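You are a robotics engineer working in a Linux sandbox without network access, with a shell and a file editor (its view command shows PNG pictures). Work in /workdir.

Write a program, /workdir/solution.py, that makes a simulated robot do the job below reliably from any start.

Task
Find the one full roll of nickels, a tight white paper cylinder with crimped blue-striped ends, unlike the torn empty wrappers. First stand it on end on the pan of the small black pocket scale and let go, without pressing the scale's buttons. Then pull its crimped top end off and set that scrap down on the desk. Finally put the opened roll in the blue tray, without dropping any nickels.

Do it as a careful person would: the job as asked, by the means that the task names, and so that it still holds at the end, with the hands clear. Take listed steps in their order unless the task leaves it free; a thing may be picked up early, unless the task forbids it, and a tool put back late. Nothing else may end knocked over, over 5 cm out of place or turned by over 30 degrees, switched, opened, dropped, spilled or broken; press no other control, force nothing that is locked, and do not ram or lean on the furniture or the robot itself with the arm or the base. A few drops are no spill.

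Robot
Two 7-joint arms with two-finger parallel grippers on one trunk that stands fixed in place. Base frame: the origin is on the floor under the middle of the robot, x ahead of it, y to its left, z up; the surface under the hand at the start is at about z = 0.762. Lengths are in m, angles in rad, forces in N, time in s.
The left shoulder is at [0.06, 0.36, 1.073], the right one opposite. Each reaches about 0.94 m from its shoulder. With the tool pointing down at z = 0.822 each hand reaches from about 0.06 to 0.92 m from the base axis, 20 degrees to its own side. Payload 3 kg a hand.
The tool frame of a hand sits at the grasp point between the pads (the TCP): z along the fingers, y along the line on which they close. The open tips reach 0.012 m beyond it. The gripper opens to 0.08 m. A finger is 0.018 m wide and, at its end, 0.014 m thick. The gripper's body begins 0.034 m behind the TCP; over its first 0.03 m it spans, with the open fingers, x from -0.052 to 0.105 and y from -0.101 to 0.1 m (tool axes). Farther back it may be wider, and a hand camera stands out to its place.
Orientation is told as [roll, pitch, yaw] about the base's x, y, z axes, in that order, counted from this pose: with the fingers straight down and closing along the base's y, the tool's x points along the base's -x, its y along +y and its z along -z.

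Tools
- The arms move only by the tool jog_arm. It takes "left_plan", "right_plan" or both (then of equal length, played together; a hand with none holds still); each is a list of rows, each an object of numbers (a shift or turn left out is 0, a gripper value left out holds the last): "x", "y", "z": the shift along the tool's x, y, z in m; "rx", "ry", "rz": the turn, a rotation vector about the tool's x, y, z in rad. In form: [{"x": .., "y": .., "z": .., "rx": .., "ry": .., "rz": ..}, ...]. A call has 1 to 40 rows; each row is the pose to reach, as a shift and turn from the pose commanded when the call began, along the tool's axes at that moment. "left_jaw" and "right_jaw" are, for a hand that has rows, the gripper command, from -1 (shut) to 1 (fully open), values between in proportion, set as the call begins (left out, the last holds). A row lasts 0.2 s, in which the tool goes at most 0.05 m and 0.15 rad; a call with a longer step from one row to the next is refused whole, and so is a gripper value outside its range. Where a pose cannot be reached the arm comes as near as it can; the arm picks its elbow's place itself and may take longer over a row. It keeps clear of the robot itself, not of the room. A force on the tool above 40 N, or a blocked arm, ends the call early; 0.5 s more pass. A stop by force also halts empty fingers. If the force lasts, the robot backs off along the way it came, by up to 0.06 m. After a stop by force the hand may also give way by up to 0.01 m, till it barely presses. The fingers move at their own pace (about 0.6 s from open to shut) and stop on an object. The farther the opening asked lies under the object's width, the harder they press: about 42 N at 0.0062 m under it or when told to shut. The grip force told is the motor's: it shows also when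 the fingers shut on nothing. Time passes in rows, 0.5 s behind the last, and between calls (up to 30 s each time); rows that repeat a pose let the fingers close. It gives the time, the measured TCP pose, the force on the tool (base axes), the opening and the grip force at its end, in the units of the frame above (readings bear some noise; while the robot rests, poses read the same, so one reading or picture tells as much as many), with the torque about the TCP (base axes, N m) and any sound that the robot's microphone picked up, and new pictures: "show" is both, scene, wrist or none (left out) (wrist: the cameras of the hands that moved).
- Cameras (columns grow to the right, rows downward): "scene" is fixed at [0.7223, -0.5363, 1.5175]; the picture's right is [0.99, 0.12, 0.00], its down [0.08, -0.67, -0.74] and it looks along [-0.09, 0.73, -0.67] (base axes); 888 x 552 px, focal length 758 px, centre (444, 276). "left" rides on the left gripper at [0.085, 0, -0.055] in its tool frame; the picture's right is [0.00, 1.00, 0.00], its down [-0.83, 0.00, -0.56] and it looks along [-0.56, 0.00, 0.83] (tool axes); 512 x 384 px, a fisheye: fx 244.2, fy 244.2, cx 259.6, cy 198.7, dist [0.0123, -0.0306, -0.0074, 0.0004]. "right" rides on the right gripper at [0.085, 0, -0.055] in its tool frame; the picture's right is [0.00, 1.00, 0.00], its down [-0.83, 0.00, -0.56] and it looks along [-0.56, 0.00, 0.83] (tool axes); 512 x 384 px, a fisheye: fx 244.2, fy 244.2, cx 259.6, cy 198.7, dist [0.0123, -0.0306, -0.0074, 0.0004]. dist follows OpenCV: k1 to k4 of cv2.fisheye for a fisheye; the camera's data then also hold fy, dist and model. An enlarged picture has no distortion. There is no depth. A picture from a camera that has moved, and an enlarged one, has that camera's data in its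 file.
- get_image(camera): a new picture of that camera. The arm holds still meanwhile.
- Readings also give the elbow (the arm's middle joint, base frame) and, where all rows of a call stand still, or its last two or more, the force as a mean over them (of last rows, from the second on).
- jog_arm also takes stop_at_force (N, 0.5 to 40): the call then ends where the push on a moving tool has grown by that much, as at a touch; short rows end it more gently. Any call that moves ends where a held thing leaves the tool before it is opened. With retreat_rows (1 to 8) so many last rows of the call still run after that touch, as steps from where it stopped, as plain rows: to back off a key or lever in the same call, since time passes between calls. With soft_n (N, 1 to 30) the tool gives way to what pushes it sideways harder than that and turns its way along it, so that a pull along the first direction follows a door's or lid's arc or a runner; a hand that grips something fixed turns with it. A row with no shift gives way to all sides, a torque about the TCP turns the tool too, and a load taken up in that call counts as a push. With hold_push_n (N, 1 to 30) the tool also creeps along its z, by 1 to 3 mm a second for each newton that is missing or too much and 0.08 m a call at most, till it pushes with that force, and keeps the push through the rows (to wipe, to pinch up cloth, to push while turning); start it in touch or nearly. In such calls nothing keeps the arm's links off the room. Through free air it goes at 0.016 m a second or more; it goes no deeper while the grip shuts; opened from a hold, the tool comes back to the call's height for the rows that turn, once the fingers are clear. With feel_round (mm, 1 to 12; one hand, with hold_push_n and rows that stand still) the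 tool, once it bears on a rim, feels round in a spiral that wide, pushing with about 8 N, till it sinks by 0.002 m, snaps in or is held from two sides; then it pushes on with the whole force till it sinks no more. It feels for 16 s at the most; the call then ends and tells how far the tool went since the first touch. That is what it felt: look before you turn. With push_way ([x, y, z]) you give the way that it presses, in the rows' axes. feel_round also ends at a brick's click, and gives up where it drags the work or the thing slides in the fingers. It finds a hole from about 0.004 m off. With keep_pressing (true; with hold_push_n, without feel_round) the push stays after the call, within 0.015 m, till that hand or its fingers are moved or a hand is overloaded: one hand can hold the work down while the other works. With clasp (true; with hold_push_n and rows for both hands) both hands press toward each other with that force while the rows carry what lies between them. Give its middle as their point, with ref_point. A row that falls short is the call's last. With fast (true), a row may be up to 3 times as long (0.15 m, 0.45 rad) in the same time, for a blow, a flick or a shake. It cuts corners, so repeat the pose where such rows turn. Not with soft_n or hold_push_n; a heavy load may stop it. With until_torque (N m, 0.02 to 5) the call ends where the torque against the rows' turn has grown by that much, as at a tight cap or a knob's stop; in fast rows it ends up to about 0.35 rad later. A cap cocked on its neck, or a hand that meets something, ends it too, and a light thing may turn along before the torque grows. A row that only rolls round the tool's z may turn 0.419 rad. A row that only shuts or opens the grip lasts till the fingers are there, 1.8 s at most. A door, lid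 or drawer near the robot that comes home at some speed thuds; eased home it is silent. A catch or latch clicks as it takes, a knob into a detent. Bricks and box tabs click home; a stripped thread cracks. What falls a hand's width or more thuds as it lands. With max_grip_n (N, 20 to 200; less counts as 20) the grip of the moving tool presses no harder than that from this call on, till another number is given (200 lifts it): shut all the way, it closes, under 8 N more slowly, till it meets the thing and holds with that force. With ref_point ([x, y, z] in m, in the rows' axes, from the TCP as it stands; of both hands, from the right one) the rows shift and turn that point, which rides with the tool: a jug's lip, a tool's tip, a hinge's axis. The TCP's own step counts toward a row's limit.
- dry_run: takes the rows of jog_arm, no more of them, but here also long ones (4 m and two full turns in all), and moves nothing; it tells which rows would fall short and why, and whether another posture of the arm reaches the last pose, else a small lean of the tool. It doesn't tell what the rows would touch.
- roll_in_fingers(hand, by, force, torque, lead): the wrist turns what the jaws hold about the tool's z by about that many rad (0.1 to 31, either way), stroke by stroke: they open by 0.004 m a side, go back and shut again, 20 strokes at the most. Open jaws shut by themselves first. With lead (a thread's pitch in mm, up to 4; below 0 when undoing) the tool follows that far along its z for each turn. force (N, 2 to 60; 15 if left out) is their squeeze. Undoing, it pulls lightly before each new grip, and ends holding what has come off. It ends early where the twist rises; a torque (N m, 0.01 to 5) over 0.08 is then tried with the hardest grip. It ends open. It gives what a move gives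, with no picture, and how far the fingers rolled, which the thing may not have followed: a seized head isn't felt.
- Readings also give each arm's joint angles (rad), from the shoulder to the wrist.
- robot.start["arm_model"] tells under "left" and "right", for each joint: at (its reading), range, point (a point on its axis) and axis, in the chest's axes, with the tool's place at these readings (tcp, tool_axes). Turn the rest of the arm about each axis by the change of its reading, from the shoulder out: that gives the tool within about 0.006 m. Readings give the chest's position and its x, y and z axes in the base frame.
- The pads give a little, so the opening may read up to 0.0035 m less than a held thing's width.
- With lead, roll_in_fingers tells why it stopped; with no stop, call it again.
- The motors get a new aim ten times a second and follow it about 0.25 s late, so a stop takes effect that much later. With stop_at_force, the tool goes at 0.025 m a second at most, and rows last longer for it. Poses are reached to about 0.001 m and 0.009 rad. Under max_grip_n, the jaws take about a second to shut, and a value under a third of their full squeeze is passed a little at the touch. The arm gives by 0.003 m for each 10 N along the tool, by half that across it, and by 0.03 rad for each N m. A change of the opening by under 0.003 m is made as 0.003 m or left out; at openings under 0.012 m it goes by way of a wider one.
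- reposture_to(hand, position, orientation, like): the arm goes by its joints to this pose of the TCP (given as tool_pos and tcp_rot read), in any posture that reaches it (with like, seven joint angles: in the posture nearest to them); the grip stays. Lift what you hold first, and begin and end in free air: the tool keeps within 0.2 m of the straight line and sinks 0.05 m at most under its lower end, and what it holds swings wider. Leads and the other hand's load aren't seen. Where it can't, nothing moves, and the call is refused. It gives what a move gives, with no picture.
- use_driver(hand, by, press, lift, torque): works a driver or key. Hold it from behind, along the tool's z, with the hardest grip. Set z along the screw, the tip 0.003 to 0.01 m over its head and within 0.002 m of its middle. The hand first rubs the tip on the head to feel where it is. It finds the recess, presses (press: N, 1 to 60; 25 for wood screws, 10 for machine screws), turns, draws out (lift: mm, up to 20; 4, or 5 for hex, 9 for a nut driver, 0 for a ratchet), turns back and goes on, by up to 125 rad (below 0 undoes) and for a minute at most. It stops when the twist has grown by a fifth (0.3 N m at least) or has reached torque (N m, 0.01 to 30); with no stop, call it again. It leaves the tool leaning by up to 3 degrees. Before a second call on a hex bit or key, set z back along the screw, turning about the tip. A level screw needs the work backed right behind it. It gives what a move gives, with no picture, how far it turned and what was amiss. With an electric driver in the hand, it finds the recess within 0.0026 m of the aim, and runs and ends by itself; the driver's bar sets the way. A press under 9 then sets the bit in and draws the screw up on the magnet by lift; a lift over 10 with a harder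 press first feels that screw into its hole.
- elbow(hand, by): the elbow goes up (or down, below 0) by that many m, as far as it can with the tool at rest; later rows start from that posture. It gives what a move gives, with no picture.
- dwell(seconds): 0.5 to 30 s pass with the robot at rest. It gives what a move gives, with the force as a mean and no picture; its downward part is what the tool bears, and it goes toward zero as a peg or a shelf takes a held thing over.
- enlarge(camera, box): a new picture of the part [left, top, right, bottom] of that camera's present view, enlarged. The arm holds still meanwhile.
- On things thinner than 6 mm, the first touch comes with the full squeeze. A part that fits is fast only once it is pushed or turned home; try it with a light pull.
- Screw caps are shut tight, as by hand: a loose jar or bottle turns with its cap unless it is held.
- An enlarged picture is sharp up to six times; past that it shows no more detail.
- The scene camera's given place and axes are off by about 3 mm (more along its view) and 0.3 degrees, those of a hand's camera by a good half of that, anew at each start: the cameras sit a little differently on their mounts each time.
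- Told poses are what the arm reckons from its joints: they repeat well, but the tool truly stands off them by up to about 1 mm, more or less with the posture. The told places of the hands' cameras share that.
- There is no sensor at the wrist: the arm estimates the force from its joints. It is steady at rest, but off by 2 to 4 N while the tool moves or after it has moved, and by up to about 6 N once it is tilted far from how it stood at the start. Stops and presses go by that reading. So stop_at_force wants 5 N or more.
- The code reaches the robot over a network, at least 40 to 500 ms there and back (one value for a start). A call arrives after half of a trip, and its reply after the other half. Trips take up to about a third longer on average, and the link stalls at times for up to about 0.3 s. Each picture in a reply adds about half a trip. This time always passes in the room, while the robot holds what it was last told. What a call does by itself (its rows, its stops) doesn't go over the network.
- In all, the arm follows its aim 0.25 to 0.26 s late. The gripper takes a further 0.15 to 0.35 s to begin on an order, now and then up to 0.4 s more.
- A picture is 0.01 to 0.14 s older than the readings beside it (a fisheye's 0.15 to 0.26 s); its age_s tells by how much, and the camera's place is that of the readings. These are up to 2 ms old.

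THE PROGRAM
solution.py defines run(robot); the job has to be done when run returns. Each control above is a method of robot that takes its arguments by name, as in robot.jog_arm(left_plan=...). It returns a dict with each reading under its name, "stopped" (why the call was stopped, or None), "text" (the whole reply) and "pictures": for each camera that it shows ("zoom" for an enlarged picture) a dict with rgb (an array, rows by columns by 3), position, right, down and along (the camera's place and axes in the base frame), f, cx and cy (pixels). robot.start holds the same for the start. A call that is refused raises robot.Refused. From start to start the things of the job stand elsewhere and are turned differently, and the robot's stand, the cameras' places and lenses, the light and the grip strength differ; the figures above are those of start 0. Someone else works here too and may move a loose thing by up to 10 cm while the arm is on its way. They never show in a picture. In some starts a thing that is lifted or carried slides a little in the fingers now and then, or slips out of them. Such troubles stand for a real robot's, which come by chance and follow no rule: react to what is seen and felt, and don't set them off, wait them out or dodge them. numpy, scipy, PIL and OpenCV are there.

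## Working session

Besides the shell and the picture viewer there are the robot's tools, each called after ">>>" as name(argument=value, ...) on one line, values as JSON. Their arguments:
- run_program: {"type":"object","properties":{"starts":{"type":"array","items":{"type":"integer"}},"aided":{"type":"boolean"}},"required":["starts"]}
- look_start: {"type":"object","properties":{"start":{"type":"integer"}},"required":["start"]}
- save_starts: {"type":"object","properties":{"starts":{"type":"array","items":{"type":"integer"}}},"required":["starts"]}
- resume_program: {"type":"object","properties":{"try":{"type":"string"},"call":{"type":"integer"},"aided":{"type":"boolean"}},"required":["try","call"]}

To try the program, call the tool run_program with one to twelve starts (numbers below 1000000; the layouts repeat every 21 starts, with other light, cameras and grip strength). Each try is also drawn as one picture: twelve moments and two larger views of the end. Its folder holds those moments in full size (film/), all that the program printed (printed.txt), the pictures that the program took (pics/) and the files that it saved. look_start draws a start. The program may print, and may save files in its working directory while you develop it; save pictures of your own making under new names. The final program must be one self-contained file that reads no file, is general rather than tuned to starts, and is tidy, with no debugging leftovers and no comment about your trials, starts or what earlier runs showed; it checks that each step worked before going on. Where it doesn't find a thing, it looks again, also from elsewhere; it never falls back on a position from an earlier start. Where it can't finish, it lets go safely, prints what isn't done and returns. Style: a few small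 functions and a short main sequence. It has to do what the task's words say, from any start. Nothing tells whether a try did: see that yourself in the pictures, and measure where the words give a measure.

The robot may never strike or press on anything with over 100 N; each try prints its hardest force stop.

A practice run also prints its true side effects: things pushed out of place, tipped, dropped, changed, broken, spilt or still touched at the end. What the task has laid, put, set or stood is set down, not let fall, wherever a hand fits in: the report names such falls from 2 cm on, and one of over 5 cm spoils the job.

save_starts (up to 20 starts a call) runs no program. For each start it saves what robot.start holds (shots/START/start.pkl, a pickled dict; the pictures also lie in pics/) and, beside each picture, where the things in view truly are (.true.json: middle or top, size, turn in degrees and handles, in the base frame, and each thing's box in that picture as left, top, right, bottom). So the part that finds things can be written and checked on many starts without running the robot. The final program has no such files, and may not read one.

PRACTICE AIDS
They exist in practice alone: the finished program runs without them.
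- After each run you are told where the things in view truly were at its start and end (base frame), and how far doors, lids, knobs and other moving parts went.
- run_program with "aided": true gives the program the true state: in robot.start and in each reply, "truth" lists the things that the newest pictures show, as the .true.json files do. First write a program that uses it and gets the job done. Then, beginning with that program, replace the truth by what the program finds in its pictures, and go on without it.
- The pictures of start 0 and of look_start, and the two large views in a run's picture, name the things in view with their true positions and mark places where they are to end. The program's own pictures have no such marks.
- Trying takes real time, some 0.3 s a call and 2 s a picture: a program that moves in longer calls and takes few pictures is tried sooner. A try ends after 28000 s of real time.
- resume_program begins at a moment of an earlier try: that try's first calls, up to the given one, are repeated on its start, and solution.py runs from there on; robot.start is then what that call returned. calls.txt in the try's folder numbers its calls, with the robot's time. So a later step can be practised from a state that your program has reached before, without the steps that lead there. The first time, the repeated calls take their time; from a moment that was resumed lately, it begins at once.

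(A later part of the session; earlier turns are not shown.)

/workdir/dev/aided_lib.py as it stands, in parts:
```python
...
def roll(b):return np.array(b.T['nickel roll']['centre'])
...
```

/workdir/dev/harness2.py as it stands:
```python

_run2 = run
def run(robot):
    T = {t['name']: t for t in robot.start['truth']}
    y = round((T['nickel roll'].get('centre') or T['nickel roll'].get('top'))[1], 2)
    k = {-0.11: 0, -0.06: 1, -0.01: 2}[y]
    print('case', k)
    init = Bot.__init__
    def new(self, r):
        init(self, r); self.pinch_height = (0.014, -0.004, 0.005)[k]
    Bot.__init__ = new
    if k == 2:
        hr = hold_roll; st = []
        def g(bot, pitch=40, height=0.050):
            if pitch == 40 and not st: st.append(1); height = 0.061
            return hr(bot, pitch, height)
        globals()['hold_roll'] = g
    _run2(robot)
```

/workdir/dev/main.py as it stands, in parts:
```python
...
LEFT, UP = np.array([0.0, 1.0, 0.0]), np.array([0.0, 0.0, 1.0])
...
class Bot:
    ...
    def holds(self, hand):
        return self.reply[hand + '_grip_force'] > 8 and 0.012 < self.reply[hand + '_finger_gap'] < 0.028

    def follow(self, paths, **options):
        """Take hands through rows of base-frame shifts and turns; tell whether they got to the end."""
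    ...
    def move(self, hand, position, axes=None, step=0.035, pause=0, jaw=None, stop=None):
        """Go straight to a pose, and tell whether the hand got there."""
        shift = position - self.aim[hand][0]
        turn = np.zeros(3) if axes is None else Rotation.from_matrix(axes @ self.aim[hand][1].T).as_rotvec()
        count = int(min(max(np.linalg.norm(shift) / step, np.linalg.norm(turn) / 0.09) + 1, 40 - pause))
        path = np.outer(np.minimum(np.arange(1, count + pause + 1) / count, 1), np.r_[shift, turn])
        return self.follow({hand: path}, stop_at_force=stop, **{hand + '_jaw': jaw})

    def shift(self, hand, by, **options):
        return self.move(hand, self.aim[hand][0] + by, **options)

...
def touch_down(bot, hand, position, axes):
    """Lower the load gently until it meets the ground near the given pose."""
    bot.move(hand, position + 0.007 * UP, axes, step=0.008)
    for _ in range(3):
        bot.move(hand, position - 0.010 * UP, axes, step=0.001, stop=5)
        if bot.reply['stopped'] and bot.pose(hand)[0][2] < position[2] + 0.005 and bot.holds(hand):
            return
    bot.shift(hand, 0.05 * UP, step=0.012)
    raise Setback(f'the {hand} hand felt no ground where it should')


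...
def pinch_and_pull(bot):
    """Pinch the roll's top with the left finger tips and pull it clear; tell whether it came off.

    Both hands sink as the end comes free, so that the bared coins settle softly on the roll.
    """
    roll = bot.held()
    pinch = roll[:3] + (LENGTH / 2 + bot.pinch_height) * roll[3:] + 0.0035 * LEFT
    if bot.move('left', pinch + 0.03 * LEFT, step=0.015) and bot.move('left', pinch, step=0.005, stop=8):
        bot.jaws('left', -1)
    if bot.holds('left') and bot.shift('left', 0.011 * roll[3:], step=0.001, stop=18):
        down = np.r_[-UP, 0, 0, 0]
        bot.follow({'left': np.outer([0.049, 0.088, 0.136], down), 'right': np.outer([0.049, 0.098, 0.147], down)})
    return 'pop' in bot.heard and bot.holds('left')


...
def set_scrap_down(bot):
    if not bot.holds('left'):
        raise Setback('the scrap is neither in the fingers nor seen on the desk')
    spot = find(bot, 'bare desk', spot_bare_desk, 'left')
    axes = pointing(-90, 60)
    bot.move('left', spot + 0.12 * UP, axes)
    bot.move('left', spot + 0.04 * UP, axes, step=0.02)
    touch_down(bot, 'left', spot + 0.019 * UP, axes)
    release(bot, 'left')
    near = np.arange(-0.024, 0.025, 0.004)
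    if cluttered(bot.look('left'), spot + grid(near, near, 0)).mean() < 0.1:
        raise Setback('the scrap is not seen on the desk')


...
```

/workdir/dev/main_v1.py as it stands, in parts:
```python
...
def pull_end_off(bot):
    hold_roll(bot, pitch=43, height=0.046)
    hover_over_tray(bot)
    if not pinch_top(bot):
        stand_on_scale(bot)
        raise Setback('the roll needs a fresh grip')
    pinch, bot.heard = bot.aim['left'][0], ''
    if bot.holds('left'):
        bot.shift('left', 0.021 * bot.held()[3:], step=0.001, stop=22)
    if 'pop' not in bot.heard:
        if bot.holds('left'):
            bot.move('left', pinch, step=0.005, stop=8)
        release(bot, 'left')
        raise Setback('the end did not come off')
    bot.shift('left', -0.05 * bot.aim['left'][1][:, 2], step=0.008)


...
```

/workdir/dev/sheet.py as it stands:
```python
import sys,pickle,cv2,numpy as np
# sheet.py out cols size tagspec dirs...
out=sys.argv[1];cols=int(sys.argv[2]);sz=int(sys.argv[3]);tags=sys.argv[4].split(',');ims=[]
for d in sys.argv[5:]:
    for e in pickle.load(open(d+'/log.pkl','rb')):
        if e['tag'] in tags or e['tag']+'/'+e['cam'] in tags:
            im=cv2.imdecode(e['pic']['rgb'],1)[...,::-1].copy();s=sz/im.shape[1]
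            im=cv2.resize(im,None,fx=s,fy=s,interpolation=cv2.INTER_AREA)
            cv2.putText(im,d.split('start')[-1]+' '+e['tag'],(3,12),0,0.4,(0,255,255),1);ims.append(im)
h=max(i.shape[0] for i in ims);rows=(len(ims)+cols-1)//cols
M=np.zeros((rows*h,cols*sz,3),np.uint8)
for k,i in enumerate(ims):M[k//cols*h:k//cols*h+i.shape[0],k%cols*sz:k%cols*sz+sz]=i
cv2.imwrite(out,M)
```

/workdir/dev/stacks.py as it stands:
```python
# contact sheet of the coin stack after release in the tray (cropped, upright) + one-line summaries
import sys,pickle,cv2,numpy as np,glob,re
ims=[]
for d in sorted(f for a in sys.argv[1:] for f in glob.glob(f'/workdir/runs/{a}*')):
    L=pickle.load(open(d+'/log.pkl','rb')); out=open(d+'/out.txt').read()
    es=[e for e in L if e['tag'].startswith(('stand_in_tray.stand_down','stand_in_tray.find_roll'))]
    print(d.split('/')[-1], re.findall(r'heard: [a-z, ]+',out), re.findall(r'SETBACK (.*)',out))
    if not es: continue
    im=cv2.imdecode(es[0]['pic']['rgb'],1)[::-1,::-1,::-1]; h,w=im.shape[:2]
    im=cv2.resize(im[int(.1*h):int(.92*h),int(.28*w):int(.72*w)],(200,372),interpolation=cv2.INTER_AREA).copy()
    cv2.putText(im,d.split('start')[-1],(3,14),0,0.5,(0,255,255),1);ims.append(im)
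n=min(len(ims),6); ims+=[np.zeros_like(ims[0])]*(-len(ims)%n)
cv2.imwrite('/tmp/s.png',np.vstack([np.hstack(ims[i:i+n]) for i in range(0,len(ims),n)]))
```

```bash
cd /workdir && python3 dev/stacks.py 029; grep -v "pic " runs/029_start9/out.txt | grep -n "" | sed -n '/measure_grip/,$p' | cut -c1-170 | head -34; echo; grep  "pinch_and_pull\|touch_down left\|SETBACK" runs/029_start1/out.txt | cut -c1-170 | head -60; python3 dev/sheet.py /tmp/s2.png 4 380 pull_end_off.measure_grip:left,pull_end_off.measure_grip:right,stand_in_tray.hover.check_grip:right,set_scrap_down:left runs/029_start1 runs/029_start9
```

```text
029_start1 ['heard: pop'] ['the end did not come off', 'the end did not come off', 'the roll needs a fresh grip', 'the left hand felt no ground where it should', 'the left hand felt no ground where it should', 'the left hand felt no ground where it should', 'the left hand felt no ground where it should']
029_start20 ['heard: pop'] ['the roll needs a fresh grip']
029_start9 ['heard: pop', 'heard: thud'] ['the standing roll was not found', 'the standing roll was not found', 'the standing roll was not found', 'the standing roll was not found', 'the standing roll was not found']
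40:41 49.2 pull_end_off.measure_grip left [0.5519, 0.0188, 1.0905] gap 0.0481 0.1 F [0.0, 0.2, 0.0] [-2.7, -2.4, -1.6]  
41:      -> fit_roll [ 0.5527 -0.0586  1.0185 -0.0043 -0.0464  0.9989]
42:      -> fit_roll [ 0.5523 -0.0535  1.0207 -0.0043 -0.0464  0.9989]
43:44 51.2 pull_end_off.pinch_and_pull left [0.552, -0.0239, 1.056] gap 0.0481 0.0 F [0.6, 1.0, 0.2] [-3.6, -2.4, -2.0]  
44:45 53.2 pull_end_off.pinch_and_pull left [0.5522, -0.0538, 1.0552] gap 0.0481 0.1 F [-0.1, 1.2, -0.5] [-3.5, -2.4, -1.6]  
45:46 55.4 pull_end_off.pinch_and_pull.jaws left [0.5519, -0.0538, 1.0557] gap 0.0232 22.1 F [-1.5, 1.0, 0.3] [-1.3, -2.9, -1.6]  
46:47 58.3 pull_end_off.pinch_and_pull left [0.5522, -0.0555, 1.0616] gap 0.0232 22.5 F [0.7, 3.0, -17.2] [-3.6, -4.1, 14.0]  
47:48 59.5 pull_end_off.pinch_and_pull left [0.5526, -0.0535, 0.9359] gap 0.0226 22.3 F [0.4, -1.5, 0.8] [-0.6, -2.2, -1.1]  ['heard: pop']
48:49 61.5 pull_end_off left [0.5519, -0.0166, 0.9675] gap 0.0226 21.7 F [-0.9, -1.6, -0.8] [-0.3, -1.8, -2.0]  ['heard: thud']
49:50 65.8 set_scrap_down.find.cameras left [0.4994, 0.3006, 1.045] gap 0.0223 21.8 F [2.0, 1.7, -1.6] [-2.1, -2.2, -0.2]  
50:      -> spot_bare_desk [0.5   0.2   0.762]
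51:52 70.2 set_scrap_down left [0.4999, 0.2009, 0.8869] gap 0.0223 21.3 F [0.7, 1.2, -0.1] [-2.0, -2.8, -1.0]  
52:53 71.6 set_scrap_down left [0.4999, 0.2009, 0.8065] gap 0.0223 21.9 F [-0.2, -0.1, -0.1] [-2.4, -2.7, -0.8]  
53:54 72.5 set_scrap_down.touch_down left [0.4997, 0.2012, 0.7923] gap 0.0226 22.2 F [-0.2, 1.0, 0.1] [-2.7, -2.3, -1.7]  
54:55 76.8 set_scrap_down.touch_down left [0.5001, 0.2012, 0.781] gap 0.0226 22.3 F [0.2, 0.0, -0.2] [-2.5, -1.6, -1.7] stopped in row 18 (left hand): the force on the to
55:56 79.5 set_scrap_down.release.jaws left [0.5002, 0.2012, 0.7809] gap 0.0565 0.1 F [-0.4, -0.1, 0.3] [-2.4, -1.9, -3.2]  
56:57 81.3 set_scrap_down.release left [0.5, 0.2297, 0.8289] gap 0.0565 0.1 F [-0.5, 1.0, -1.9] [-2.4, -2.2, -2.9]  
57:58 82.7 set_scrap_down.release left [0.4994, 0.2301, 0.8887] gap 0.0565 0.0 F [-0.6, 1.0, -1.7] [-2.4, -2.9, -2.3]  
58:      scrap 0.46153846153846156 beside 0.0 0.0
59:60 83.8 stand_in_tray.hover right [0.5531, -0.0467, 0.8517] gap 0.0229 21.4 F [-1.0, 1.3, -1.5] [-2.2, -1.0, -1.8]  
60:      -> fit_roll [ 0.5524 -0.0388  0.8448 -0.0097  0.1203  0.9927]
61:62 85.7 stand_in_tray.hover.tray_again left [0.5526, 0.0945, 0.971] gap 0.0565 0.1 F [-0.1, 0.6, -0.5] [-2.8, -2.0, -1.7]  
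62:      -> fit_flat [ 0.5529 -0.0411 -0.3113]
63:64 87.4 stand_in_tray.stand_down.touch_down right [0.5529, -0.0481, 0.8196] gap 0.0229 22.1 F [0.1, 0.3, -0.3] [-2.9, -1.6, -1.3]  
64:65 89.7 stand_in_tray.stand_down.touch_down right [0.5531, -0.048, 0.8157] gap 0.0229 22.0 F [0.2, 0.3, -0.3] [-3.5, -2.3, -1.4] stopped in row 8 (right hand): the for
65:66 91.8 stand_in_tray.stand_down.release.jaws right [0.5532, -0.0481, 0.8159] gap 0.056 0.1 F [0.1, 0.3, -0.3] [-3.3, -2.8, -1.2]  
66:67 93.6 stand_in_tray.stand_down.release right [0.553, -0.0952, 0.8526] gap 0.056 0.1 F [0.2, 0.2, -0.2] [-2.7, -1.7, -0.5]  
67:68 94.8 stand_in_tray.stand_down.release right [0.5526, -0.0951, 0.9124] gap 0.056 0.1 F [0.2, 0.2, -0.3] [-3.2, -2.4, -0.3]  
68:      -> fit_roll None
69:      -> fit_roll None
70:      -> fit_roll None
71:      -> fit_roll None
72:      -> fit_roll None
73:      -> fit_roll None

44 65.1 pull_end_off.pinch_and_pull left [0.5381, -0.1336, 1.0723] gap 0.048 0.1 F [-1.2, 1.7, -3.9] [-0.8, -1.2, -0.2]  
45 67.4 pull_end_off.pinch_and_pull left [0.5382, -0.1637, 1.072] gap 0.048 0.1 F [-0.7, 0.4, -3.1] [-0.6, -1.4, -0.3]  
46 70.0 pull_end_off.pinch_and_pull.jaws left [0.538, -0.1629, 1.0724] gap 0.0 29.4 F [0.2, 0.5, -1.9] [-0.8, -1.4, -1.2]  
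SETBACK the end did not come off
57 84.2 pull_end_off.pinch_and_pull left [0.5395, -0.1254, 1.0718] gap 0.048 0.0 F [0.2, 0.9, -3.6] [-0.2, -0.6, -1.0]  
58 86.4 pull_end_off.pinch_and_pull left [0.539, -0.1548, 1.0712] gap 0.048 0.0 F [1.2, 0.4, -3.4] [-0.1, -0.7, -1.1]  
59 88.8 pull_end_off.pinch_and_pull.jaws left [0.5395, -0.1542, 1.0731] gap 0.0 29.7 F [0.4, 0.7, 0.7] [1.2, -1.0, -5.1]  
SETBACK the end did not come off
SETBACK the roll needs a fresh grip
99 153.7 pull_end_off.pinch_and_pull left [0.5369, -0.1259, 1.064] gap 0.0483 0.0 F [0.7, 0.7, -4.1] [0.4, -1.7, -1.8]  
100 155.9 pull_end_off.pinch_and_pull left [0.5361, -0.1556, 1.0642] gap 0.0483 0.0 F [1.5, 0.0, -3.6] [0.5, -1.8, -1.9]  
101 158.3 pull_end_off.pinch_and_pull.jaws left [0.5363, -0.1553, 1.0642] gap 0.0216 38.0 F [1.1, 0.5, -3.4] [0.3, -2.3, -2.2]  
102 161.5 pull_end_off.pinch_and_pull left [0.5363, -0.1563, 1.0763] gap 0.0216 38.0 F [0.9, -0.7, -1.7] [-0.1, -0.9, -3.1]  ['heard: pop']
103 163.1 pull_end_off.pinch_and_pull left [0.5364, -0.1556, 0.9391] gap 0.0216 38.3 F [0.3, 0.4, -3.4] [0.8, -0.2, -1.7]  
109 177.7 set_scrap_down.touch_down left [0.5, 0.2, 0.7883] gap 0.0216 38.5 F [-0.2, -0.5, -2.3] [1.1, -0.1, -2.1]  
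110 178.9 set_scrap_down.touch_down left [0.4999, 0.1999, 0.7876] gap 0.0216 38.1 F [-0.2, -0.3, -2.1] [1.2, -0.1, -2.1] stopped in row 2 (left hand): the force on the to
111 180.4 set_scrap_down.touch_down left [0.5, 0.1999, 0.7875] gap 0.0216 37.7 F [-0.5, -0.5, -2.1] [1.2, -0.1, -2.2] stopped in row 3 (left hand): the force on the tool 
112 181.9 set_scrap_down.touch_down left [0.5, 0.2001, 0.7873] gap 0.0216 37.4 F [-0.2, -0.5, -2.2] [1.2, -0.1, -2.2] stopped in row 3 (left hand): the force on the tool 
113 183.7 set_scrap_down.touch_down left [0.4991, 0.1996, 0.8374] gap 0.0216 38.2 F [-0.5, 0.5, -2.8] [1.6, -0.5, -2.2]  
SETBACK the left hand felt no ground where it should
118 195.8 set_scrap_down.touch_down left [0.5002, 0.1995, 0.7882] gap 0.0216 37.3 F [0.5, -0.1, -1.7] [1.7, 0.1, -1.6]  
119 197.4 set_scrap_down.touch_down left [0.5003, 0.1996, 0.7873] gap 0.0216 37.5 F [0.2, 0.3, -1.5] [1.7, 0.1, -1.6] stopped in row 4 (left hand): the force on the tool 
120 199.0 set_scrap_down.touch_down left [0.5003, 0.1997, 0.7872] gap 0.0216 38.0 F [0.1, 0.2, -1.6] [1.7, 0.1, -1.6] stopped in row 4 (left hand): the force on the tool 
121 200.5 set_scrap_down.touch_down left [0.5004, 0.1998, 0.787] gap 0.0216 37.8 F [0.3, 0.0, -1.9] [1.7, 0.1, -1.6] stopped in row 3 (left hand): the force on the tool c
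122 202.3 set_scrap_down.touch_down left [0.5004, 0.1991, 0.8374] gap 0.0216 38.0 F [0.5, 0.6, -2.9] [1.8, 0.0, -1.9]  
SETBACK the left hand felt no ground where it should
127 214.4 set_scrap_down.touch_down left [0.4999, 0.2005, 0.788] gap 0.0216 37.8 F [-0.4, 1.5, -0.9] [1.3, -0.1, -2.1]  
128 216.2 set_scrap_down.touch_down left [0.4998, 0.2003, 0.7869] gap 0.0216 38.3 F [-0.2, 1.8, -0.8] [1.4, 0.0, -2.0] stopped in row 5 (left hand): the force on the tool
129 217.7 set_scrap_down.touch_down left [0.4999, 0.2005, 0.7867] gap 0.0216 38.1 F [-0.3, 1.9, -0.7] [1.3, -0.1, -2.1] stopped in row 3 (left hand): the force on the too
130 219.2 set_scrap_down.touch_down left [0.5, 0.2006, 0.7865] gap 0.0216 37.9 F [-0.4, 1.7, -0.9] [1.4, -0.1, -2.0] stopped in row 3 (left hand): the force on the tool c
131 221.0 set_scrap_down.touch_down left [0.4996, 0.2001, 0.8358] gap 0.0216 38.2 F [-0.1, 0.8, -1.1] [1.5, -0.2, -2.1]  
SETBACK the left hand felt no ground where it should
136 233.1 set_scrap_down.touch_down left [0.5003, 0.1991, 0.7881] gap 0.0216 38.0 F [0.2, 0.4, -1.1] [1.4, -0.1, -2.2]  
137 234.8 set_scrap_down.touch_down left [0.4999, 0.1995, 0.7864] gap 0.0216 37.8 F [-1.0, 0.8, -0.7] [1.2, 0.0, -2.5] stopped in row 4 (left hand): the force on the tool
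138 236.2 set_scrap_down.touch_down left [0.5, 0.1997, 0.7862] gap 0.0216 38.0 F [-0.9, 0.5, -1.4] [1.2, 0.0, -2.5] stopped in row 3 (left hand): the force on the tool ch
139 237.8 set_scrap_down.touch_down left [0.5, 0.1998, 0.786] gap 0.0216 38.2 F [-0.8, 0.4, -1.2] [1.3, 0.0, -2.4] stopped in row 3 (left hand): the force on the tool cha
140 239.6 set_scrap_down.touch_down left [0.4997, 0.1988, 0.8361] gap 0.0216 37.6 F [-0.1, 0.8, -2.5] [1.2, 0.1, -2.4]  
SETBACK the left hand felt no ground where it should
145 251.9 set_scrap_down.touch_down left [0.5, 0.1994, 0.788] gap 0.0216 38.2 F [1.3, -0.3, -2.4] [0.7, -0.3, -2.3]  
146 253.7 set_scrap_down.touch_down left [0.5002, 0.1995, 0.7859] gap 0.0216 37.6 F [1.0, -0.4, -2.2] [0.5, -0.3, -2.3] stopped in row 5 (left hand): the force on the too
```

View /tmp/s2.png

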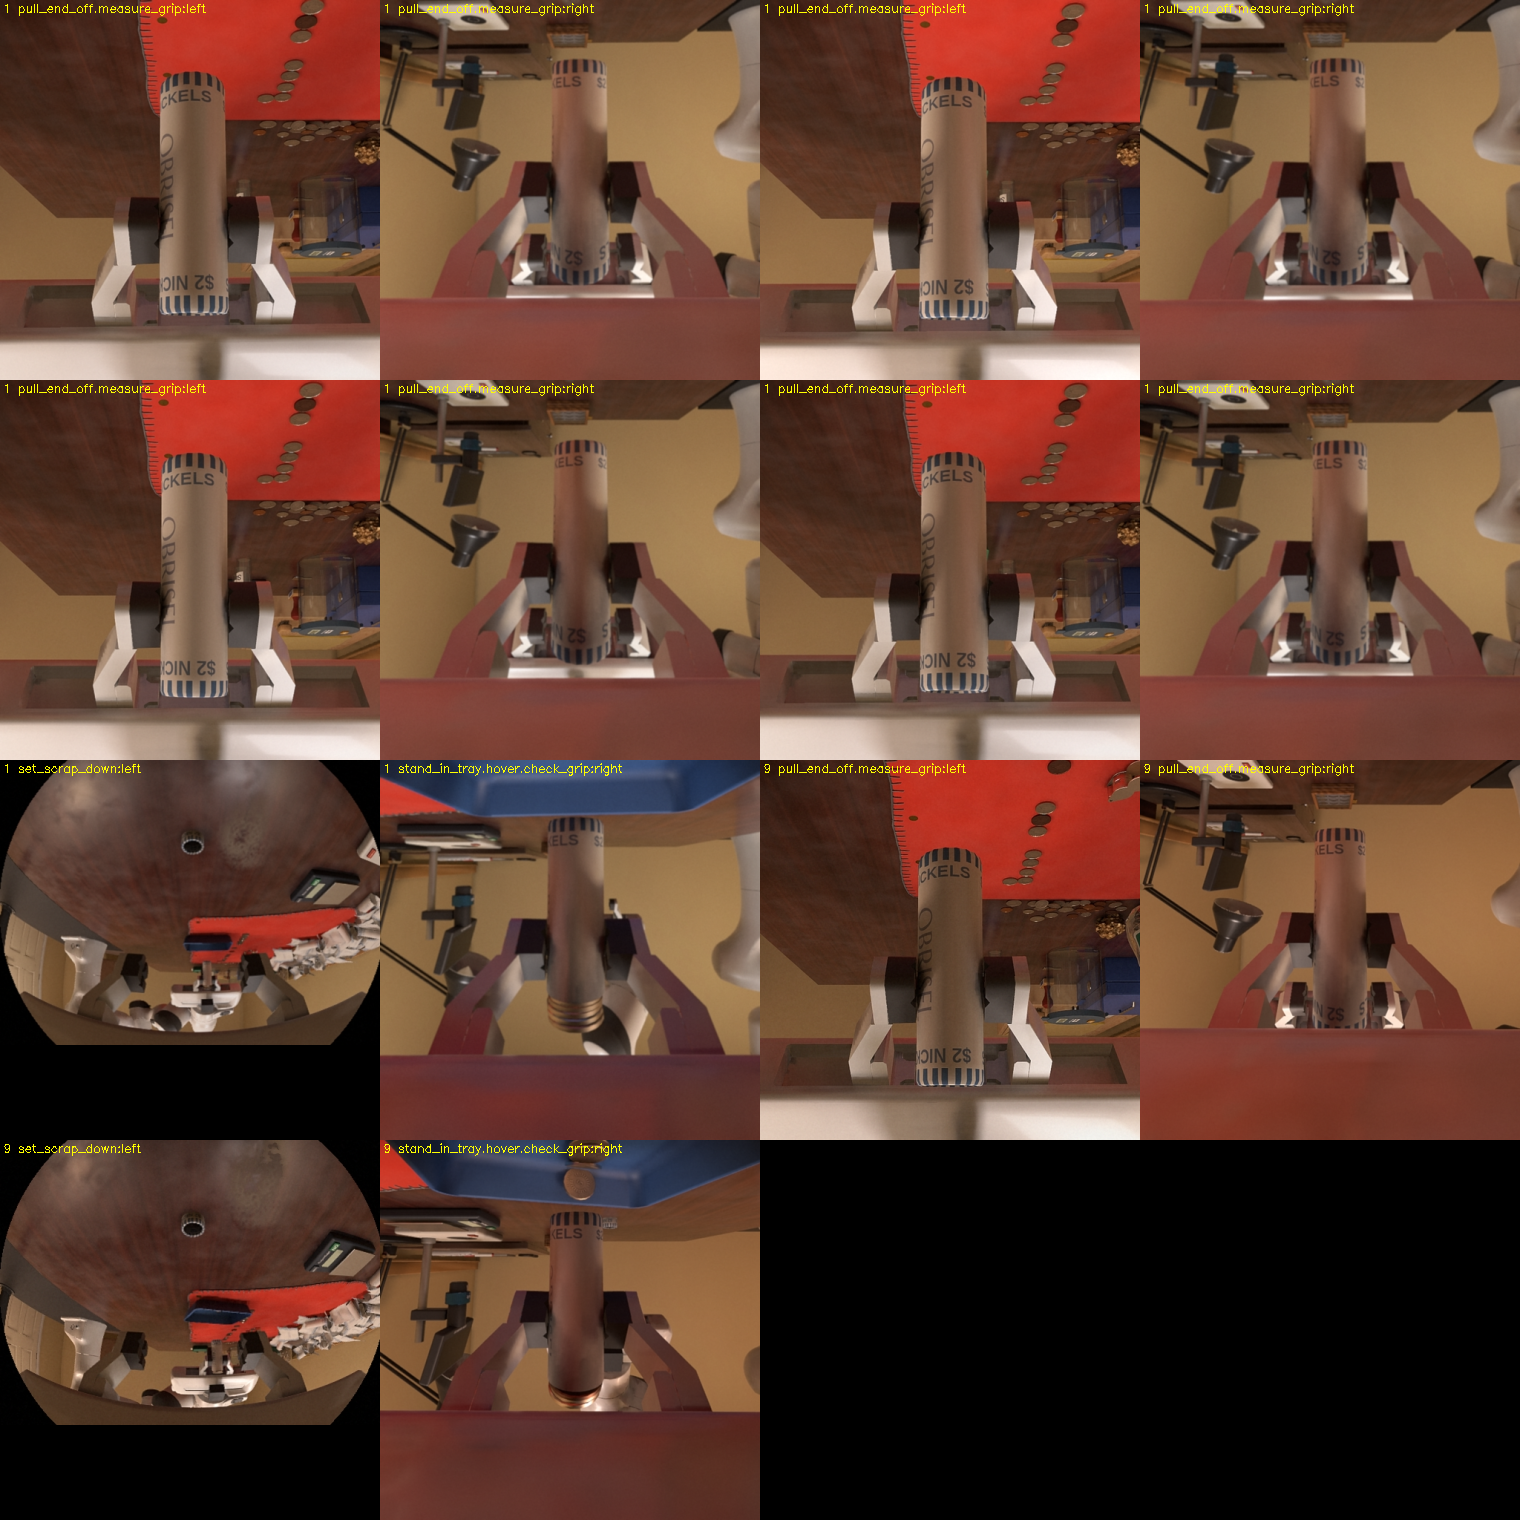

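```bash
cd /workdir && python3 - <<'E'
s=open('dev/main.py').read()
def rep(a,b):
    global s
    assert s.count(a)==1,a
    s=s.replace(a,b)
rep('''    if bot.holds('left') and bot.shift('left', 0.011 * roll[3:], step=0.001, stop=18):
        down = np.r_[-UP, 0, 0, 0]
        bot.follow({'left': np.outer([0.049, 0.088, 0.136], down), 'right': np.outer([0.049, 0.098, 0.147], down)})
    return 'pop' in bot.heard and bot.holds('left')
''','''    if bot.holds('left'):
        bot.shift('left', 0.011 * roll[3:], step=0.001, stop=18)
    if 'pop' not in bot.heard:
        return False
    down = np.r_[-UP, 0, 0, 0]
    bot.follow({'left': np.outer([0.049, 0.088, 0.136], down), 'right': np.outer([0.049, 0.098, 0.147], down)})
    return True
''')
rep("touch_down(bot, 'left', spot + 0.019 * UP, axes)","touch_down(bot, 'left', spot + 0.024 * UP, axes)")
rep("bot.move(hand, position - 0.010 * UP, axes, step=0.001, stop=5)","bot.move(hand, position - 0.012 * UP, axes, step=0.001, stop=5)")
open('dev/main.py','w').write(s)
E
grep -h "pinch_and_pull left" runs/02[5-8]*/out.txt | grep -c stopped; grep -h -A1 "pinch_and_pull.jaws" runs/02[5-8]*/out.txt | grep -v '^--' | awk '{print $3,$5,$6,$7,$9,$10,$14,$18,$19,$20}' | paste - - | cut -c1-200 | head -30
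```

```text
0
pull_end_off.pinch_and_pull.jaws [0.5551, -0.1954, 1.0378] 0.0224 28.5 -0.1]   	pull_end_off.pinch_and_pull [0.5552, -0.1956, 1.0495] 0.0224 28.9 0.2] ['heard: pop'] 
pull_end_off.pinch_and_pull.jaws [0.5336, -0.0622, 1.0364] 0.0223 31.4 3.2]   	pull_end_off.pinch_and_pull [0.5328, -0.0631, 1.0478] 0.0223 30.6 5.1] ['heard: pop'] 
pull_end_off.pinch_and_pull.jaws [0.5467, 0.0295, 1.0353] 0.0224 21.5 -0.6]   	pull_end_off.pinch_and_pull [0.5466, 0.0293, 1.0471] 0.0224 22.0 -1.1] ['heard: pop'] 
pull_end_off.pinch_and_pull.jaws [0.5484, -0.0172, 1.0341] 0.0223 38.9 -1.2]   	pull_end_off.pinch_and_pull [0.5487, -0.0176, 1.046] 0.0223 39.2 -1.9] ['heard: pop'] 
pull_end_off.pinch_and_pull.jaws [0.5453, -0.1675, 1.0322] 0.0225 28.2 0.9]   	pull_end_off.pinch_and_pull [0.5458, -0.1672, 1.0444] 0.0225 28.8 2.9] ['heard: pop'] 
pull_end_off.pinch_and_pull.jaws [0.5262, -0.1212, 1.0345] 0.0224 24.1 -0.1]   	pull_end_off.pinch_and_pull [0.5257, -0.1215, 1.046] 0.0224 23.9 -0.9] ['heard: pop'] 
pull_end_off.pinch_and_pull.jaws [0.5501, 0.0253, 1.0333] 0.0221 25.4 2.5]   	pull_end_off.pinch_and_pull [0.5503, 0.0254, 1.0446] 0.0221 25.8 1.1] ['heard: pop'] 
pull_end_off.pinch_and_pull.jaws [0.5485, -0.0167, 1.033] 0.0222 41.9 1.4]   	pull_end_off.pinch_and_pull [0.5487, -0.0174, 1.0442] 0.0222 42.2 1.0] ['heard: pop'] 
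pull_end_off.pinch_and_pull.jaws [0.5353, -0.0602, 1.0293] 0.0222 33.4 0.6]   	pull_end_off.pinch_and_pull [0.5352, -0.0611, 1.0407] 0.0222 34.2 1.4] ['heard: pop'] 
pull_end_off.pinch_and_pull.jaws [0.5786, -0.0113, 1.0355] 0.0221 36.3 -0.8]   	pull_end_off.pinch_and_pull [0.5785, -0.0114, 1.0476] 0.0221 36.8 -0.2] ['heard: pop'] 
pull_end_off.pinch_and_pull.jaws [0.5431, -0.0453, 1.0383] 0.0226 22.8 -0.1]   	pull_end_off.pinch_and_pull [0.5434, -0.0447, 1.0493] 0.0226 22.7 -0.4] ['heard: pop'] 
pull_end_off.pinch_and_pull.jaws [0.5377, -0.1648, 1.0338] 0.0223 24.1 1.6]   	pull_end_off.pinch_and_pull [0.538, -0.1644, 1.0453] 0.0223 24.3 1.6] ['heard: pop'] 
pull_end_off.pinch_and_pull.jaws [0.549, -0.0519, 1.0356] 0.0221 32.0 1.6]   	pull_end_off.pinch_and_pull [0.5492, -0.0516, 1.047] 0.0221 32.3 1.1] ['heard: pop'] 
pull_end_off.pinch_and_pull.jaws [0.5432, -0.0511, 1.0323] 0.0222 30.3 1.5]   	pull_end_off.pinch_and_pull [0.5434, -0.0504, 1.0435] 0.0222 30.1 0.5] ['heard: pop'] 
pull_end_off.pinch_and_pull.jaws [0.5516, -0.1975, 1.0333] 0.0227 24.7 -1.1]   	pull_end_off.pinch_and_pull [0.5518, -0.1979, 1.0452] 0.0227 25.3 -1.8] ['heard: pop'] 
pull_end_off.pinch_and_pull.jaws [0.545, -0.1102, 1.0354] 0.0221 40.0 0.7]   	pull_end_off.pinch_and_pull [0.545, -0.11, 1.0463] 0.0221 39.7 -0.9] ['heard: pop'] 
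pull_end_off.pinch_and_pull.jaws [0.5352, -0.1641, 1.0638] 0.0228 24.5 -0.4]   	pull_end_off.pinch_and_pull [0.535, -0.1645, 1.0748] 0.0228 24.6 0.0] ['heard: pop'] 
pull_end_off.pinch_and_pull.jaws [0.5792, -0.0085, 1.0665] 0.0225 36.6 0.9]   	pull_end_off.pinch_and_pull [0.5793, -0.0083, 1.0774] 0.0222 36.4 2.6] ['heard: pop'] 
pull_end_off.pinch_and_pull.jaws [0.5467, -0.0424, 1.065] 0.0226 21.2 -2.3]   	pull_end_off.pinch_and_pull [0.5468, -0.0425, 1.0762] 0.0226 20.8 -2.0] ['heard: pop'] 
pull_end_off.pinch_and_pull.jaws [0.542, -0.0481, 1.0655] 0.0226 27.9 1.1]   	pull_end_off.pinch_and_pull [0.5416, -0.0485, 1.077] 0.0226 28.2 1.1] ['heard: pop'] 
pull_end_off.pinch_and_pull.jaws [0.5374, -0.058, 1.0654] 0.0226 20.8 0.5]   	pull_end_off.pinch_and_pull [0.5387, -0.0581, 1.0775] 0.0226 20.8 1.9] ['heard: pop'] 
pull_end_off.pinch_and_pull.jaws [0.5454, 0.0319, 1.0658] 0.0221 38.7 -0.2]   	pull_end_off.pinch_and_pull [0.5453, 0.0318, 1.0773] 0.0221 39.0 0.9] ['heard: pop'] 
pull_end_off.pinch_and_pull.jaws [0.5491, 0.0307, 1.0647] 0.0225 39.2 0.0]   	pull_end_off.pinch_and_pull [0.5492, 0.0305, 1.0767] 0.0225 39.1 0.3] ['heard: pop'] 
pull_end_off.pinch_and_pull.jaws [0.538, -0.0549, 1.0636] 0.022 41.2 2.7]   	pull_end_off.pinch_and_pull [0.538, -0.0549, 1.0739] 0.022 41.4 3.5] ['heard: pop'] 
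```

```bash
cd /workdir && sed -i 's/(0.014, -0.004, 0.005)\[k\]/(0.008, -0.004, 0.001)[k]/; s/if k == 2:/if k == 3:/' dev/harness2.py && cat dev/main.py dev/tail.py dev/harness2.py > solution.py
```

```text
(no output)
```

>>> run_program(starts=[1,9,20], aided=true)

```text
start 1: the program ran to its end; ended at 113 s after 70 calls; force stops 0; side effects: none; picture: runs/030_start1/film.png
truly, at the start (base frame, m): nickel roll middle [0.873, -0.107, 0.803], turned -90.0 degrees; scale pan top [0.75, 0.12, 0.78], turned -90.0 degrees; coin tray middle [0.541, -0.167, 0.776], turned 3.0 degrees; nickel middle [0.648, -0.301, 0.763], turned -90.0 degrees; nickel middle [0.65, -0.36, 0.763], turned -80.0 degrees; nickel middle [0.65, -0.237, 0.763], turned -10.0 degrees; nickel middle [0.65, -0.427, 0.763], turned -100.0 degrees; nickel middle [0.649, -0.213, 0.763], turned -5.0 degrees; nickel middle [0.649, -0.45, 0.763], turned -75.0 degrees; small loupe lens middle [0.713, -0.378, 0.771], turned to -0.0 degrees (shut 0.0, open -170.0); folding loupe middle [0.72, -0.369, 0.771], turned -90.0 degrees; nickel middle [0.648, -0.186, 0.763], turned -12.0 degrees; nickel middle [0.649, -0.473, 0.763], turned -85.0 degrees; large loupe lens middle [0.734, -0.337, 0.771], turned to -145.0 degrees (shut 0.0, open -170.0); nickel middle [0.646, -0.16, 0.763], turned -20.0 degrees; scale power button middle [0.678, 0.148, 0.775], slid to -0.0 (shut 0.0, open 0.002)
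truly, at the end (base frame, m): nickel roll middle [0.539, -0.16, 0.807], turned -17.0 degrees; scale pan top [0.75, 0.12, 0.78], turned -90.0 degrees; coin tray middle [0.541, -0.167, 0.776], turned 3.0 degrees; nickel middle [0.649, -0.213, 0.763], turned -5.0 degrees; nickel middle [0.648, -0.186, 0.763], turned -12.0 degrees; nickel middle [0.65, -0.237, 0.763], turned -10.0 degrees; nickel middle [0.646, -0.16, 0.763], turned -20.0 degrees; nickel middle [0.644, -0.136, 0.763], turned -15.0 degrees; nickel middle [0.648, -0.301, 0.763], turned -90.0 degrees; nickel middle [0.65, -0.36, 0.763], turned -80.0 degrees; scale tare button middle [0.678, 0.092, 0.775], slid to -0.0 (shut 0.0, open 0.002); large loupe lens middle [0.734, -0.337, 0.771], turned to -145.0 degrees (shut 0.0, open -170.0); folding loupe middle [0.72, -0.369, 0.771], turned -90.0 degrees; small loupe lens middle [0.713, -0.378, 0.771], turned to -0.0 degrees (shut 0.0, open -170.0); nickel middle [0.65, -0.427, 0.763], turned -100.0 degrees; scale power button middle [0.678, 0.148, 0.775], slid to -0.0 (shut 0.0, open 0.002)
truly, parts that move: small loupe lens turns from 0 (shut) to -170 (open) degrees: -0 at the start, -0 to -0 on the way, -0 at the end; large loupe lens turns from 0 (shut) to -170 (open) degrees: -145 at the start, -145 to -145 on the way, -145 at the end; scale power button slides from 0 (shut) to 2 (open) mm: -0 at the start, -0 to -0 on the way, -0 at the end; coin case lid turns from 0 (shut) to 105 (open) degrees: -0 at the start, -0 to -0 on the way, -0 at the end; focus ring turns from 0 (shut) to 180 (open) degrees: 0 at the start, 0 to 0 on the way, 0 at the end; scale pan slides from 0 (shut) to 3 (open) mm: 0 at the start, 0 to 2.7 on the way, 0 at the end;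 scale tare button slides from 0 (shut) to 2 (open) mm: -0 at the start, -0 to -0 on the way, -0 at the end; microscope power button slides from 0 (shut) to 2 (open) mm: -0 at the start, -0 to -0 on the way, -0 at the end
case 0
Done.

start 9: the program ran to its end; ended at 132 s after 98 calls; force stops 0; side effects: none; picture: runs/030_start9/film.png
truly, at the start (base frame, m): nickel roll middle [0.873, -0.056, 0.803], turned -90.0 degrees; scale pan top [0.75, 0.17, 0.78], turned -90.0 degrees; coin tray middle [0.553, -0.051, 0.776], turned -17.0 degrees; focus ring middle [0.788, 0.34, 0.896], turned to 0.0 degrees (shut 0.0, open 180.0); nickel middle [0.648, -0.251, 0.763], turned -90.0 degrees; nickel middle [0.651, -0.187, 0.763], turned -10.0 degrees; nickel middle [0.649, -0.162, 0.763], turned -5.0 degrees; scale power button middle [0.678, 0.198, 0.775], slid to -0.0 (shut 0.0, open 0.002); nickel middle [0.648, -0.136, 0.763], turned -12.0 degrees; nickel middle [0.651, -0.31, 0.763], turned -80.0 degrees; nickel middle [0.646, -0.11, 0.763], turned -20.0 degrees; coin microscope middle [0.8, 0.34, 0.896], turned -90.0 degrees; nickel middle [0.644, -0.086, 0.763], turned -15.0 degrees; scale tare button middle [0.678, 0.142, 0.775], slid to -0.0 (shut 0.0, open 0.002); microscope power button middle [0.742, 0.285, 0.777], slid to -0.0 (shut 0.0, open 0.002); nickel middle [0.65, -0.377, 0.763], turned -100.0 degrees
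truly, at the end (base frame, m): nickel roll middle [0.553, -0.041, 0.807], turned -21.0 degrees; scale pan top [0.75, 0.17, 0.78], turned -90.0 degrees; coin tray middle [0.553, -0.051, 0.776], turned -17.0 degrees; nickel middle [0.644, -0.086, 0.763], turned -15.0 degrees; nickel middle [0.646, -0.11, 0.763], turned -20.0 degrees; nickel middle [0.648, -0.136, 0.763], turned -12.0 degrees; nickel middle [0.649, -0.162, 0.763], turned -5.0 degrees; nickel middle [0.651, -0.187, 0.763], turned -10.0 degrees; crimped wrapper end middle [0.501, 0.2, 0.767], turned -21.0 degrees; scale tare button middle [0.678, 0.142, 0.775], slid to -0.0 (shut 0.0, open 0.002); nickel middle [0.648, -0.251, 0.763], turned -90.0 degrees; scale power button middle [0.678, 0.198, 0.775], slid to -0.0 (shut 0.0, open 0.002); pocket scale middle [0.73, 0.17, 0.767], turned -90.0 degrees; scale pan middle [0.75, 0.17, 0.779], slid to 0.0 (shut 0.0, open 0.003); nickel middle [0.651, -0.31, 0.763], turned -80.0 degrees; large loupe lens middle [0.734, -0.287, 0.771], turned to -145.0 degrees (shut 0.0, open -170.0)
truly, parts that move: focus ring turns from 0 (shut) to 180 (open) degrees: 0 at the start, 0 to 0 on the way, 0 at the end; scale power button slides from 0 (shut) to 2 (open) mm: -0 at the start, -0 to -0 on the way, -0 at the end; scale tare button slides from 0 (shut) to 2 (open) mm: -0 at the start, -0 to -0 on the way, -0 at the end; microscope power button slides from 0 (shut) to 2 (open) mm: -0 at the start, -0 to -0 on the way, -0 at the end; coin case lid turns from 0 (shut) to 105 (open) degrees: -0 at the start, -0 to -0 on the way, -0 at the end; scale pan slides from 0 (shut) to 3 (open) mm: 0 at the start, 0 to 2.7 on the way, 0 at the end; large loupe lens turns from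 0 (shut) to -170 (open) degrees: -145 at the start, -145 to -145 on the way, -145 at the end
case 1
setback the end did not come off
setback the end did not come off
Done.

start 20: the program ran to its end; ended at 100 s after 70 calls; force stops 0; side effects: none; picture: runs/030_start20/film.png
truly, at the start (base frame, m): nickel roll middle [0.873, -0.007, 0.803], turned -90.0 degrees; scale pan top [0.75, 0.22, 0.78], turned -90.0 degrees; coin tray middle [0.55, 0.029, 0.776], turned 180.0 degrees; focus ring middle [0.788, 0.39, 0.896], turned to 0.0 degrees (shut 0.0, open 180.0); nickel middle [0.648, -0.201, 0.763], turned -90.0 degrees; nickel middle [0.651, -0.137, 0.763], turned -10.0 degrees; nickel middle [0.649, -0.113, 0.763], turned -5.0 degrees; scale power button middle [0.678, 0.248, 0.775], slid to -0.0 (shut 0.0, open 0.002); nickel middle [0.648, -0.086, 0.763], turned -12.0 degrees; scale tare button middle [0.678, 0.192, 0.775], slid to -0.0 (shut 0.0, open 0.002); nickel middle [0.65, -0.26, 0.763], turned -80.0 degrees; nickel middle [0.646, -0.06, 0.763], turned -20.0 degrees; nickel middle [0.644, -0.036, 0.763], turned -15.0 degrees; coin microscope middle [0.8, 0.39, 0.896], turned -90.0 degrees; nickel middle [0.65, -0.327, 0.763], turned -100.0 degrees; pocket scale middle [0.73, 0.22, 0.767], turned -90.0 degrees
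truly, at the end (base frame, m): nickel roll middle [0.547, 0.034, 0.807], turned -27.0 degrees; scale pan top [0.75, 0.22, 0.78], turned -90.0 degrees; coin tray middle [0.55, 0.029, 0.776], turned 180.0 degrees; nickel middle [0.644, -0.036, 0.763], turned -15.0 degrees; nickel middle [0.646, -0.06, 0.763], turned -20.0 degrees; nickel middle [0.648, -0.086, 0.763], turned -12.0 degrees; nickel middle [0.649, -0.113, 0.763], turned -5.0 degrees; crimped wrapper end middle [0.5, 0.202, 0.767], turned -27.0 degrees; nickel middle [0.651, -0.137, 0.763], turned -10.0 degrees; scale tare button middle [0.678, 0.192, 0.775], slid to -0.0 (shut 0.0, open 0.002); scale power button middle [0.678, 0.248, 0.775], slid to -0.0 (shut 0.0, open 0.002); pocket scale middle [0.73, 0.22, 0.767], turned -90.0 degrees; scale pan middle [0.75, 0.22, 0.779], slid to 0.0 (shut 0.0, open 0.003); microscope power button middle [0.742, 0.335, 0.777], slid to -0.0 (shut 0.0, open 0.002); large loupe lens middle [0.734, -0.237, 0.771], turned to -145.0 degrees (shut 0.0, open -170.0); focus ring middle [0.788, 0.39, 0.896], turned to 0.0 degrees (shut 0.0, open 180.0)
truly, parts that move: focus ring turns from 0 (shut) to 180 (open) degrees: 0 at the start, 0 to 0 on the way, 0 at the end; scale power button slides from 0 (shut) to 2 (open) mm: -0 at the start, -0 to -0 on the way, -0 at the end; scale tare button slides from 0 (shut) to 2 (open) mm: -0 at the start, -0 to -0 on the way, -0 at the end; coin case lid turns from 0 (shut) to 105 (open) degrees: -0 at the start, -0 to -0 on the way, -0 at the end; microscope power button slides from 0 (shut) to 2 (open) mm: -0 at the start, -0 to -0 on the way, -0 at the end; scale pan slides from 0 (shut) to 3 (open) mm: 0 at the start, 0 to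 3.1 on the way, 0 at the end; small loupe lens turns from 0 (shut) to -170 (open) degrees: -0 at the start, -0 to -0 on the way, -0 at the end; large loupe lens turns from 0 (shut) to -170 (open) degrees: -145 at the start, -145 to -145 on the way, -145 at the end
case 2
Done.
```

```bash
cd /workdir && python3 dev/stacks.py 030; python3 dev/quiet.py 030; grep -h "pinch_and_pull\|SETBACK" runs/030_start9/out.txt | cut -c1-170
```

```text
030_start1 ['heard: pop'] []
030_start20 ['heard: pop'] []
030_start9 ['heard: pop'] ['the end did not come off', 'the end did not come off']
030_start1 roll 1 tray 9 pan 7 grip 52.4 51.9 49.5 49.4 49.8 stops 832 787 819
030_start20 roll 2 tray 10 pan 4 grip 50.6 50.0 49.6 49.8 49.9 stops 829 780 818
030_start9 roll 2 tray 12 pan 8 grip 53.8 53.8 50.3 50.1 50.1 50.2 50.9 stops 831 778 817
44 49.4 pull_end_off.pinch_and_pull left [0.5543, -0.0209, 1.0537] gap 0.0481 0.2 F [0.2, 0.1, 0.1] [-1.9, -1.4, -3.0]  
45 51.4 pull_end_off.pinch_and_pull left [0.5549, -0.0518, 1.054] gap 0.0481 0.2 F [0.6, 1.5, 0.0] [-1.8, -1.5, -3.0]  
46 53.6 pull_end_off.pinch_and_pull.jaws left [0.5543, -0.0516, 1.0542] gap 0.0232 21.6 F [-1.5, 0.1, 0.2] [0.1, -0.8, -3.1]  
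47 56.7 pull_end_off.pinch_and_pull left [0.5543, -0.0524, 1.0611] gap 0.0232 22.2 F [-0.3, 1.0, -3.5] [-1.2, -2.9, 2.0] stopped in row 11 (left hand): the force on the t
SETBACK the end did not come off
58 68.2 pull_end_off.pinch_and_pull left [0.5534, -0.0127, 1.0564] gap 0.0481 0.0 F [0.0, 1.2, 1.7] [-3.3, -2.9, -2.3]  
59 70.1 pull_end_off.pinch_and_pull left [0.5532, -0.0431, 1.0562] gap 0.0481 0.1 F [0.9, 2.4, 0.5] [-3.1, -2.6, -2.2]  
60 72.3 pull_end_off.pinch_and_pull.jaws left [0.5528, -0.0431, 1.0565] gap 0.0232 22.0 F [-0.3, 1.5, 0.2] [-0.8, -2.4, -3.1]  
61 75.6 pull_end_off.pinch_and_pull left [0.5529, -0.0445, 1.0631] gap 0.0232 22.1 F [0.5, 0.6, -4.1] [-0.9, -1.9, 0.4] stopped in row 12 (left hand): the force on the to
SETBACK the end did not come off
72 87.3 pull_end_off.pinch_and_pull left [0.5528, -0.0071, 1.0616] gap 0.0481 0.1 F [0.4, 0.7, 0.4] [-2.9, -2.5, -1.3]  
73 89.2 pull_end_off.pinch_and_pull left [0.5523, -0.037, 1.0604] gap 0.0481 0.0 F [1.3, 0.9, -0.2] [-2.9, -2.6, -1.4]  
74 91.6 pull_end_off.pinch_and_pull.jaws left [0.5521, -0.0369, 1.0605] gap 0.0226 21.8 F [-0.1, 0.9, -0.1] [-1.4, -2.4, -1.2]  
75 94.7 pull_end_off.pinch_and_pull left [0.5528, -0.0369, 1.0731] gap 0.0226 21.6 F [0.5, -0.2, 0.2] [-2.3, -1.2, -2.4]  ['heard: pop']
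76 95.9 pull_end_off.pinch_and_pull left [0.5529, -0.0369, 0.9362] gap 0.0226 22.0 F [-0.4, -0.3, 0.2] [-3.8, -2.2, -2.2]  
```

View /tmp/s.png

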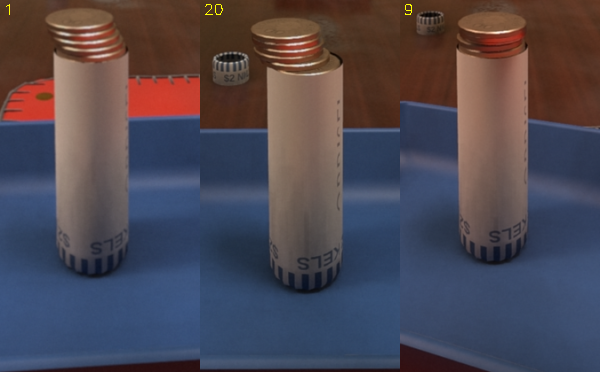

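```bash
cd /workdir && cp dev/main.py solution.py && cp dev/main.py dev/main_v4.py && python3 - <<'E'
import ast,random
s=open('solution.py').read();t=ast.parse(s)
defs=[n.name for n in ast.walk(t) if isinstance(n,(ast.FunctionDef,ast.ClassDef))]
used=[n.id for n in ast.walk(t) if isinstance(n,ast.Name) and isinstance(n.ctx,ast.Load)]+[n.attr for n in ast.walk(t) if isinstance(n,ast.Attribute)]
consts=[n.id for a in t.body if isinstance(a,ast.Assign) for n in ast.walk(a.targets[0]) if isinstance(n,ast.Name)]
print('unused',[d for d in defs+consts if d not in used],'lines',s.count('\n'),'maxlen',max(map(len,s.split('\n'))))
random.seed(5);L=list(range(21));random.shuffle(L);print([21*random.randrange(2000,47000)+l for l in L])
E
ls runs/030_start1 runs/030_start1/pics | head -80 | tr '\n' ' '
```

```text
unused ['run', '__init__'] lines 576 maxlen 118
[60059, 340267, 603723, 426654, 292585, 577971, 261645, 141001, 232979, 892417, 891767, 654209, 216373, 223989, 44448, 49322, 330246, 338557, 270260, 271118, 440158]
runs/030_start1: calls.txt film film.png log.pkl out.txt pics printed.txt solution.py  runs/030_start1/pics: 000_left.json 000_left.png 000_right.json 000_right.png 000_scene.json 000_scene.png 002_left.json 002_left.png 004_right.json 004_right.png 007_right.json 007_right.png 008_zoom.json 008_zoom.png 010_zoom.json 010_zoom.png 013_zoom.json 013_zoom.png 015_zoom.json 015_zoom.png 019_zoom.json 019_zoom.png 022_zoom.json 022_zoom.png 023_right.json 023_right.png 031_zoom.json 031_zoom.png 032_right.json 032_right.png 033_zoom.json 033_zoom.png 035_zoom.json 035_zoom.png 038_zoom.json 038_zoom.png 040_zoom.json 040_zoom.png 044_zoom.json 044_zoom.png 047_zoom.json 047_zoom.png 050_left.json 050_left.png 052_zoom.json 052_zoom.png 053_zoom.json 053_zoom.png 064_left.json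 064_left.png 074_left.json 074_left.png 077_zoom.json 077_zoom.png 079_left.json 079_left.png 087_zoom.json 087_zoom.png 088_left.json 088_left.png 
```

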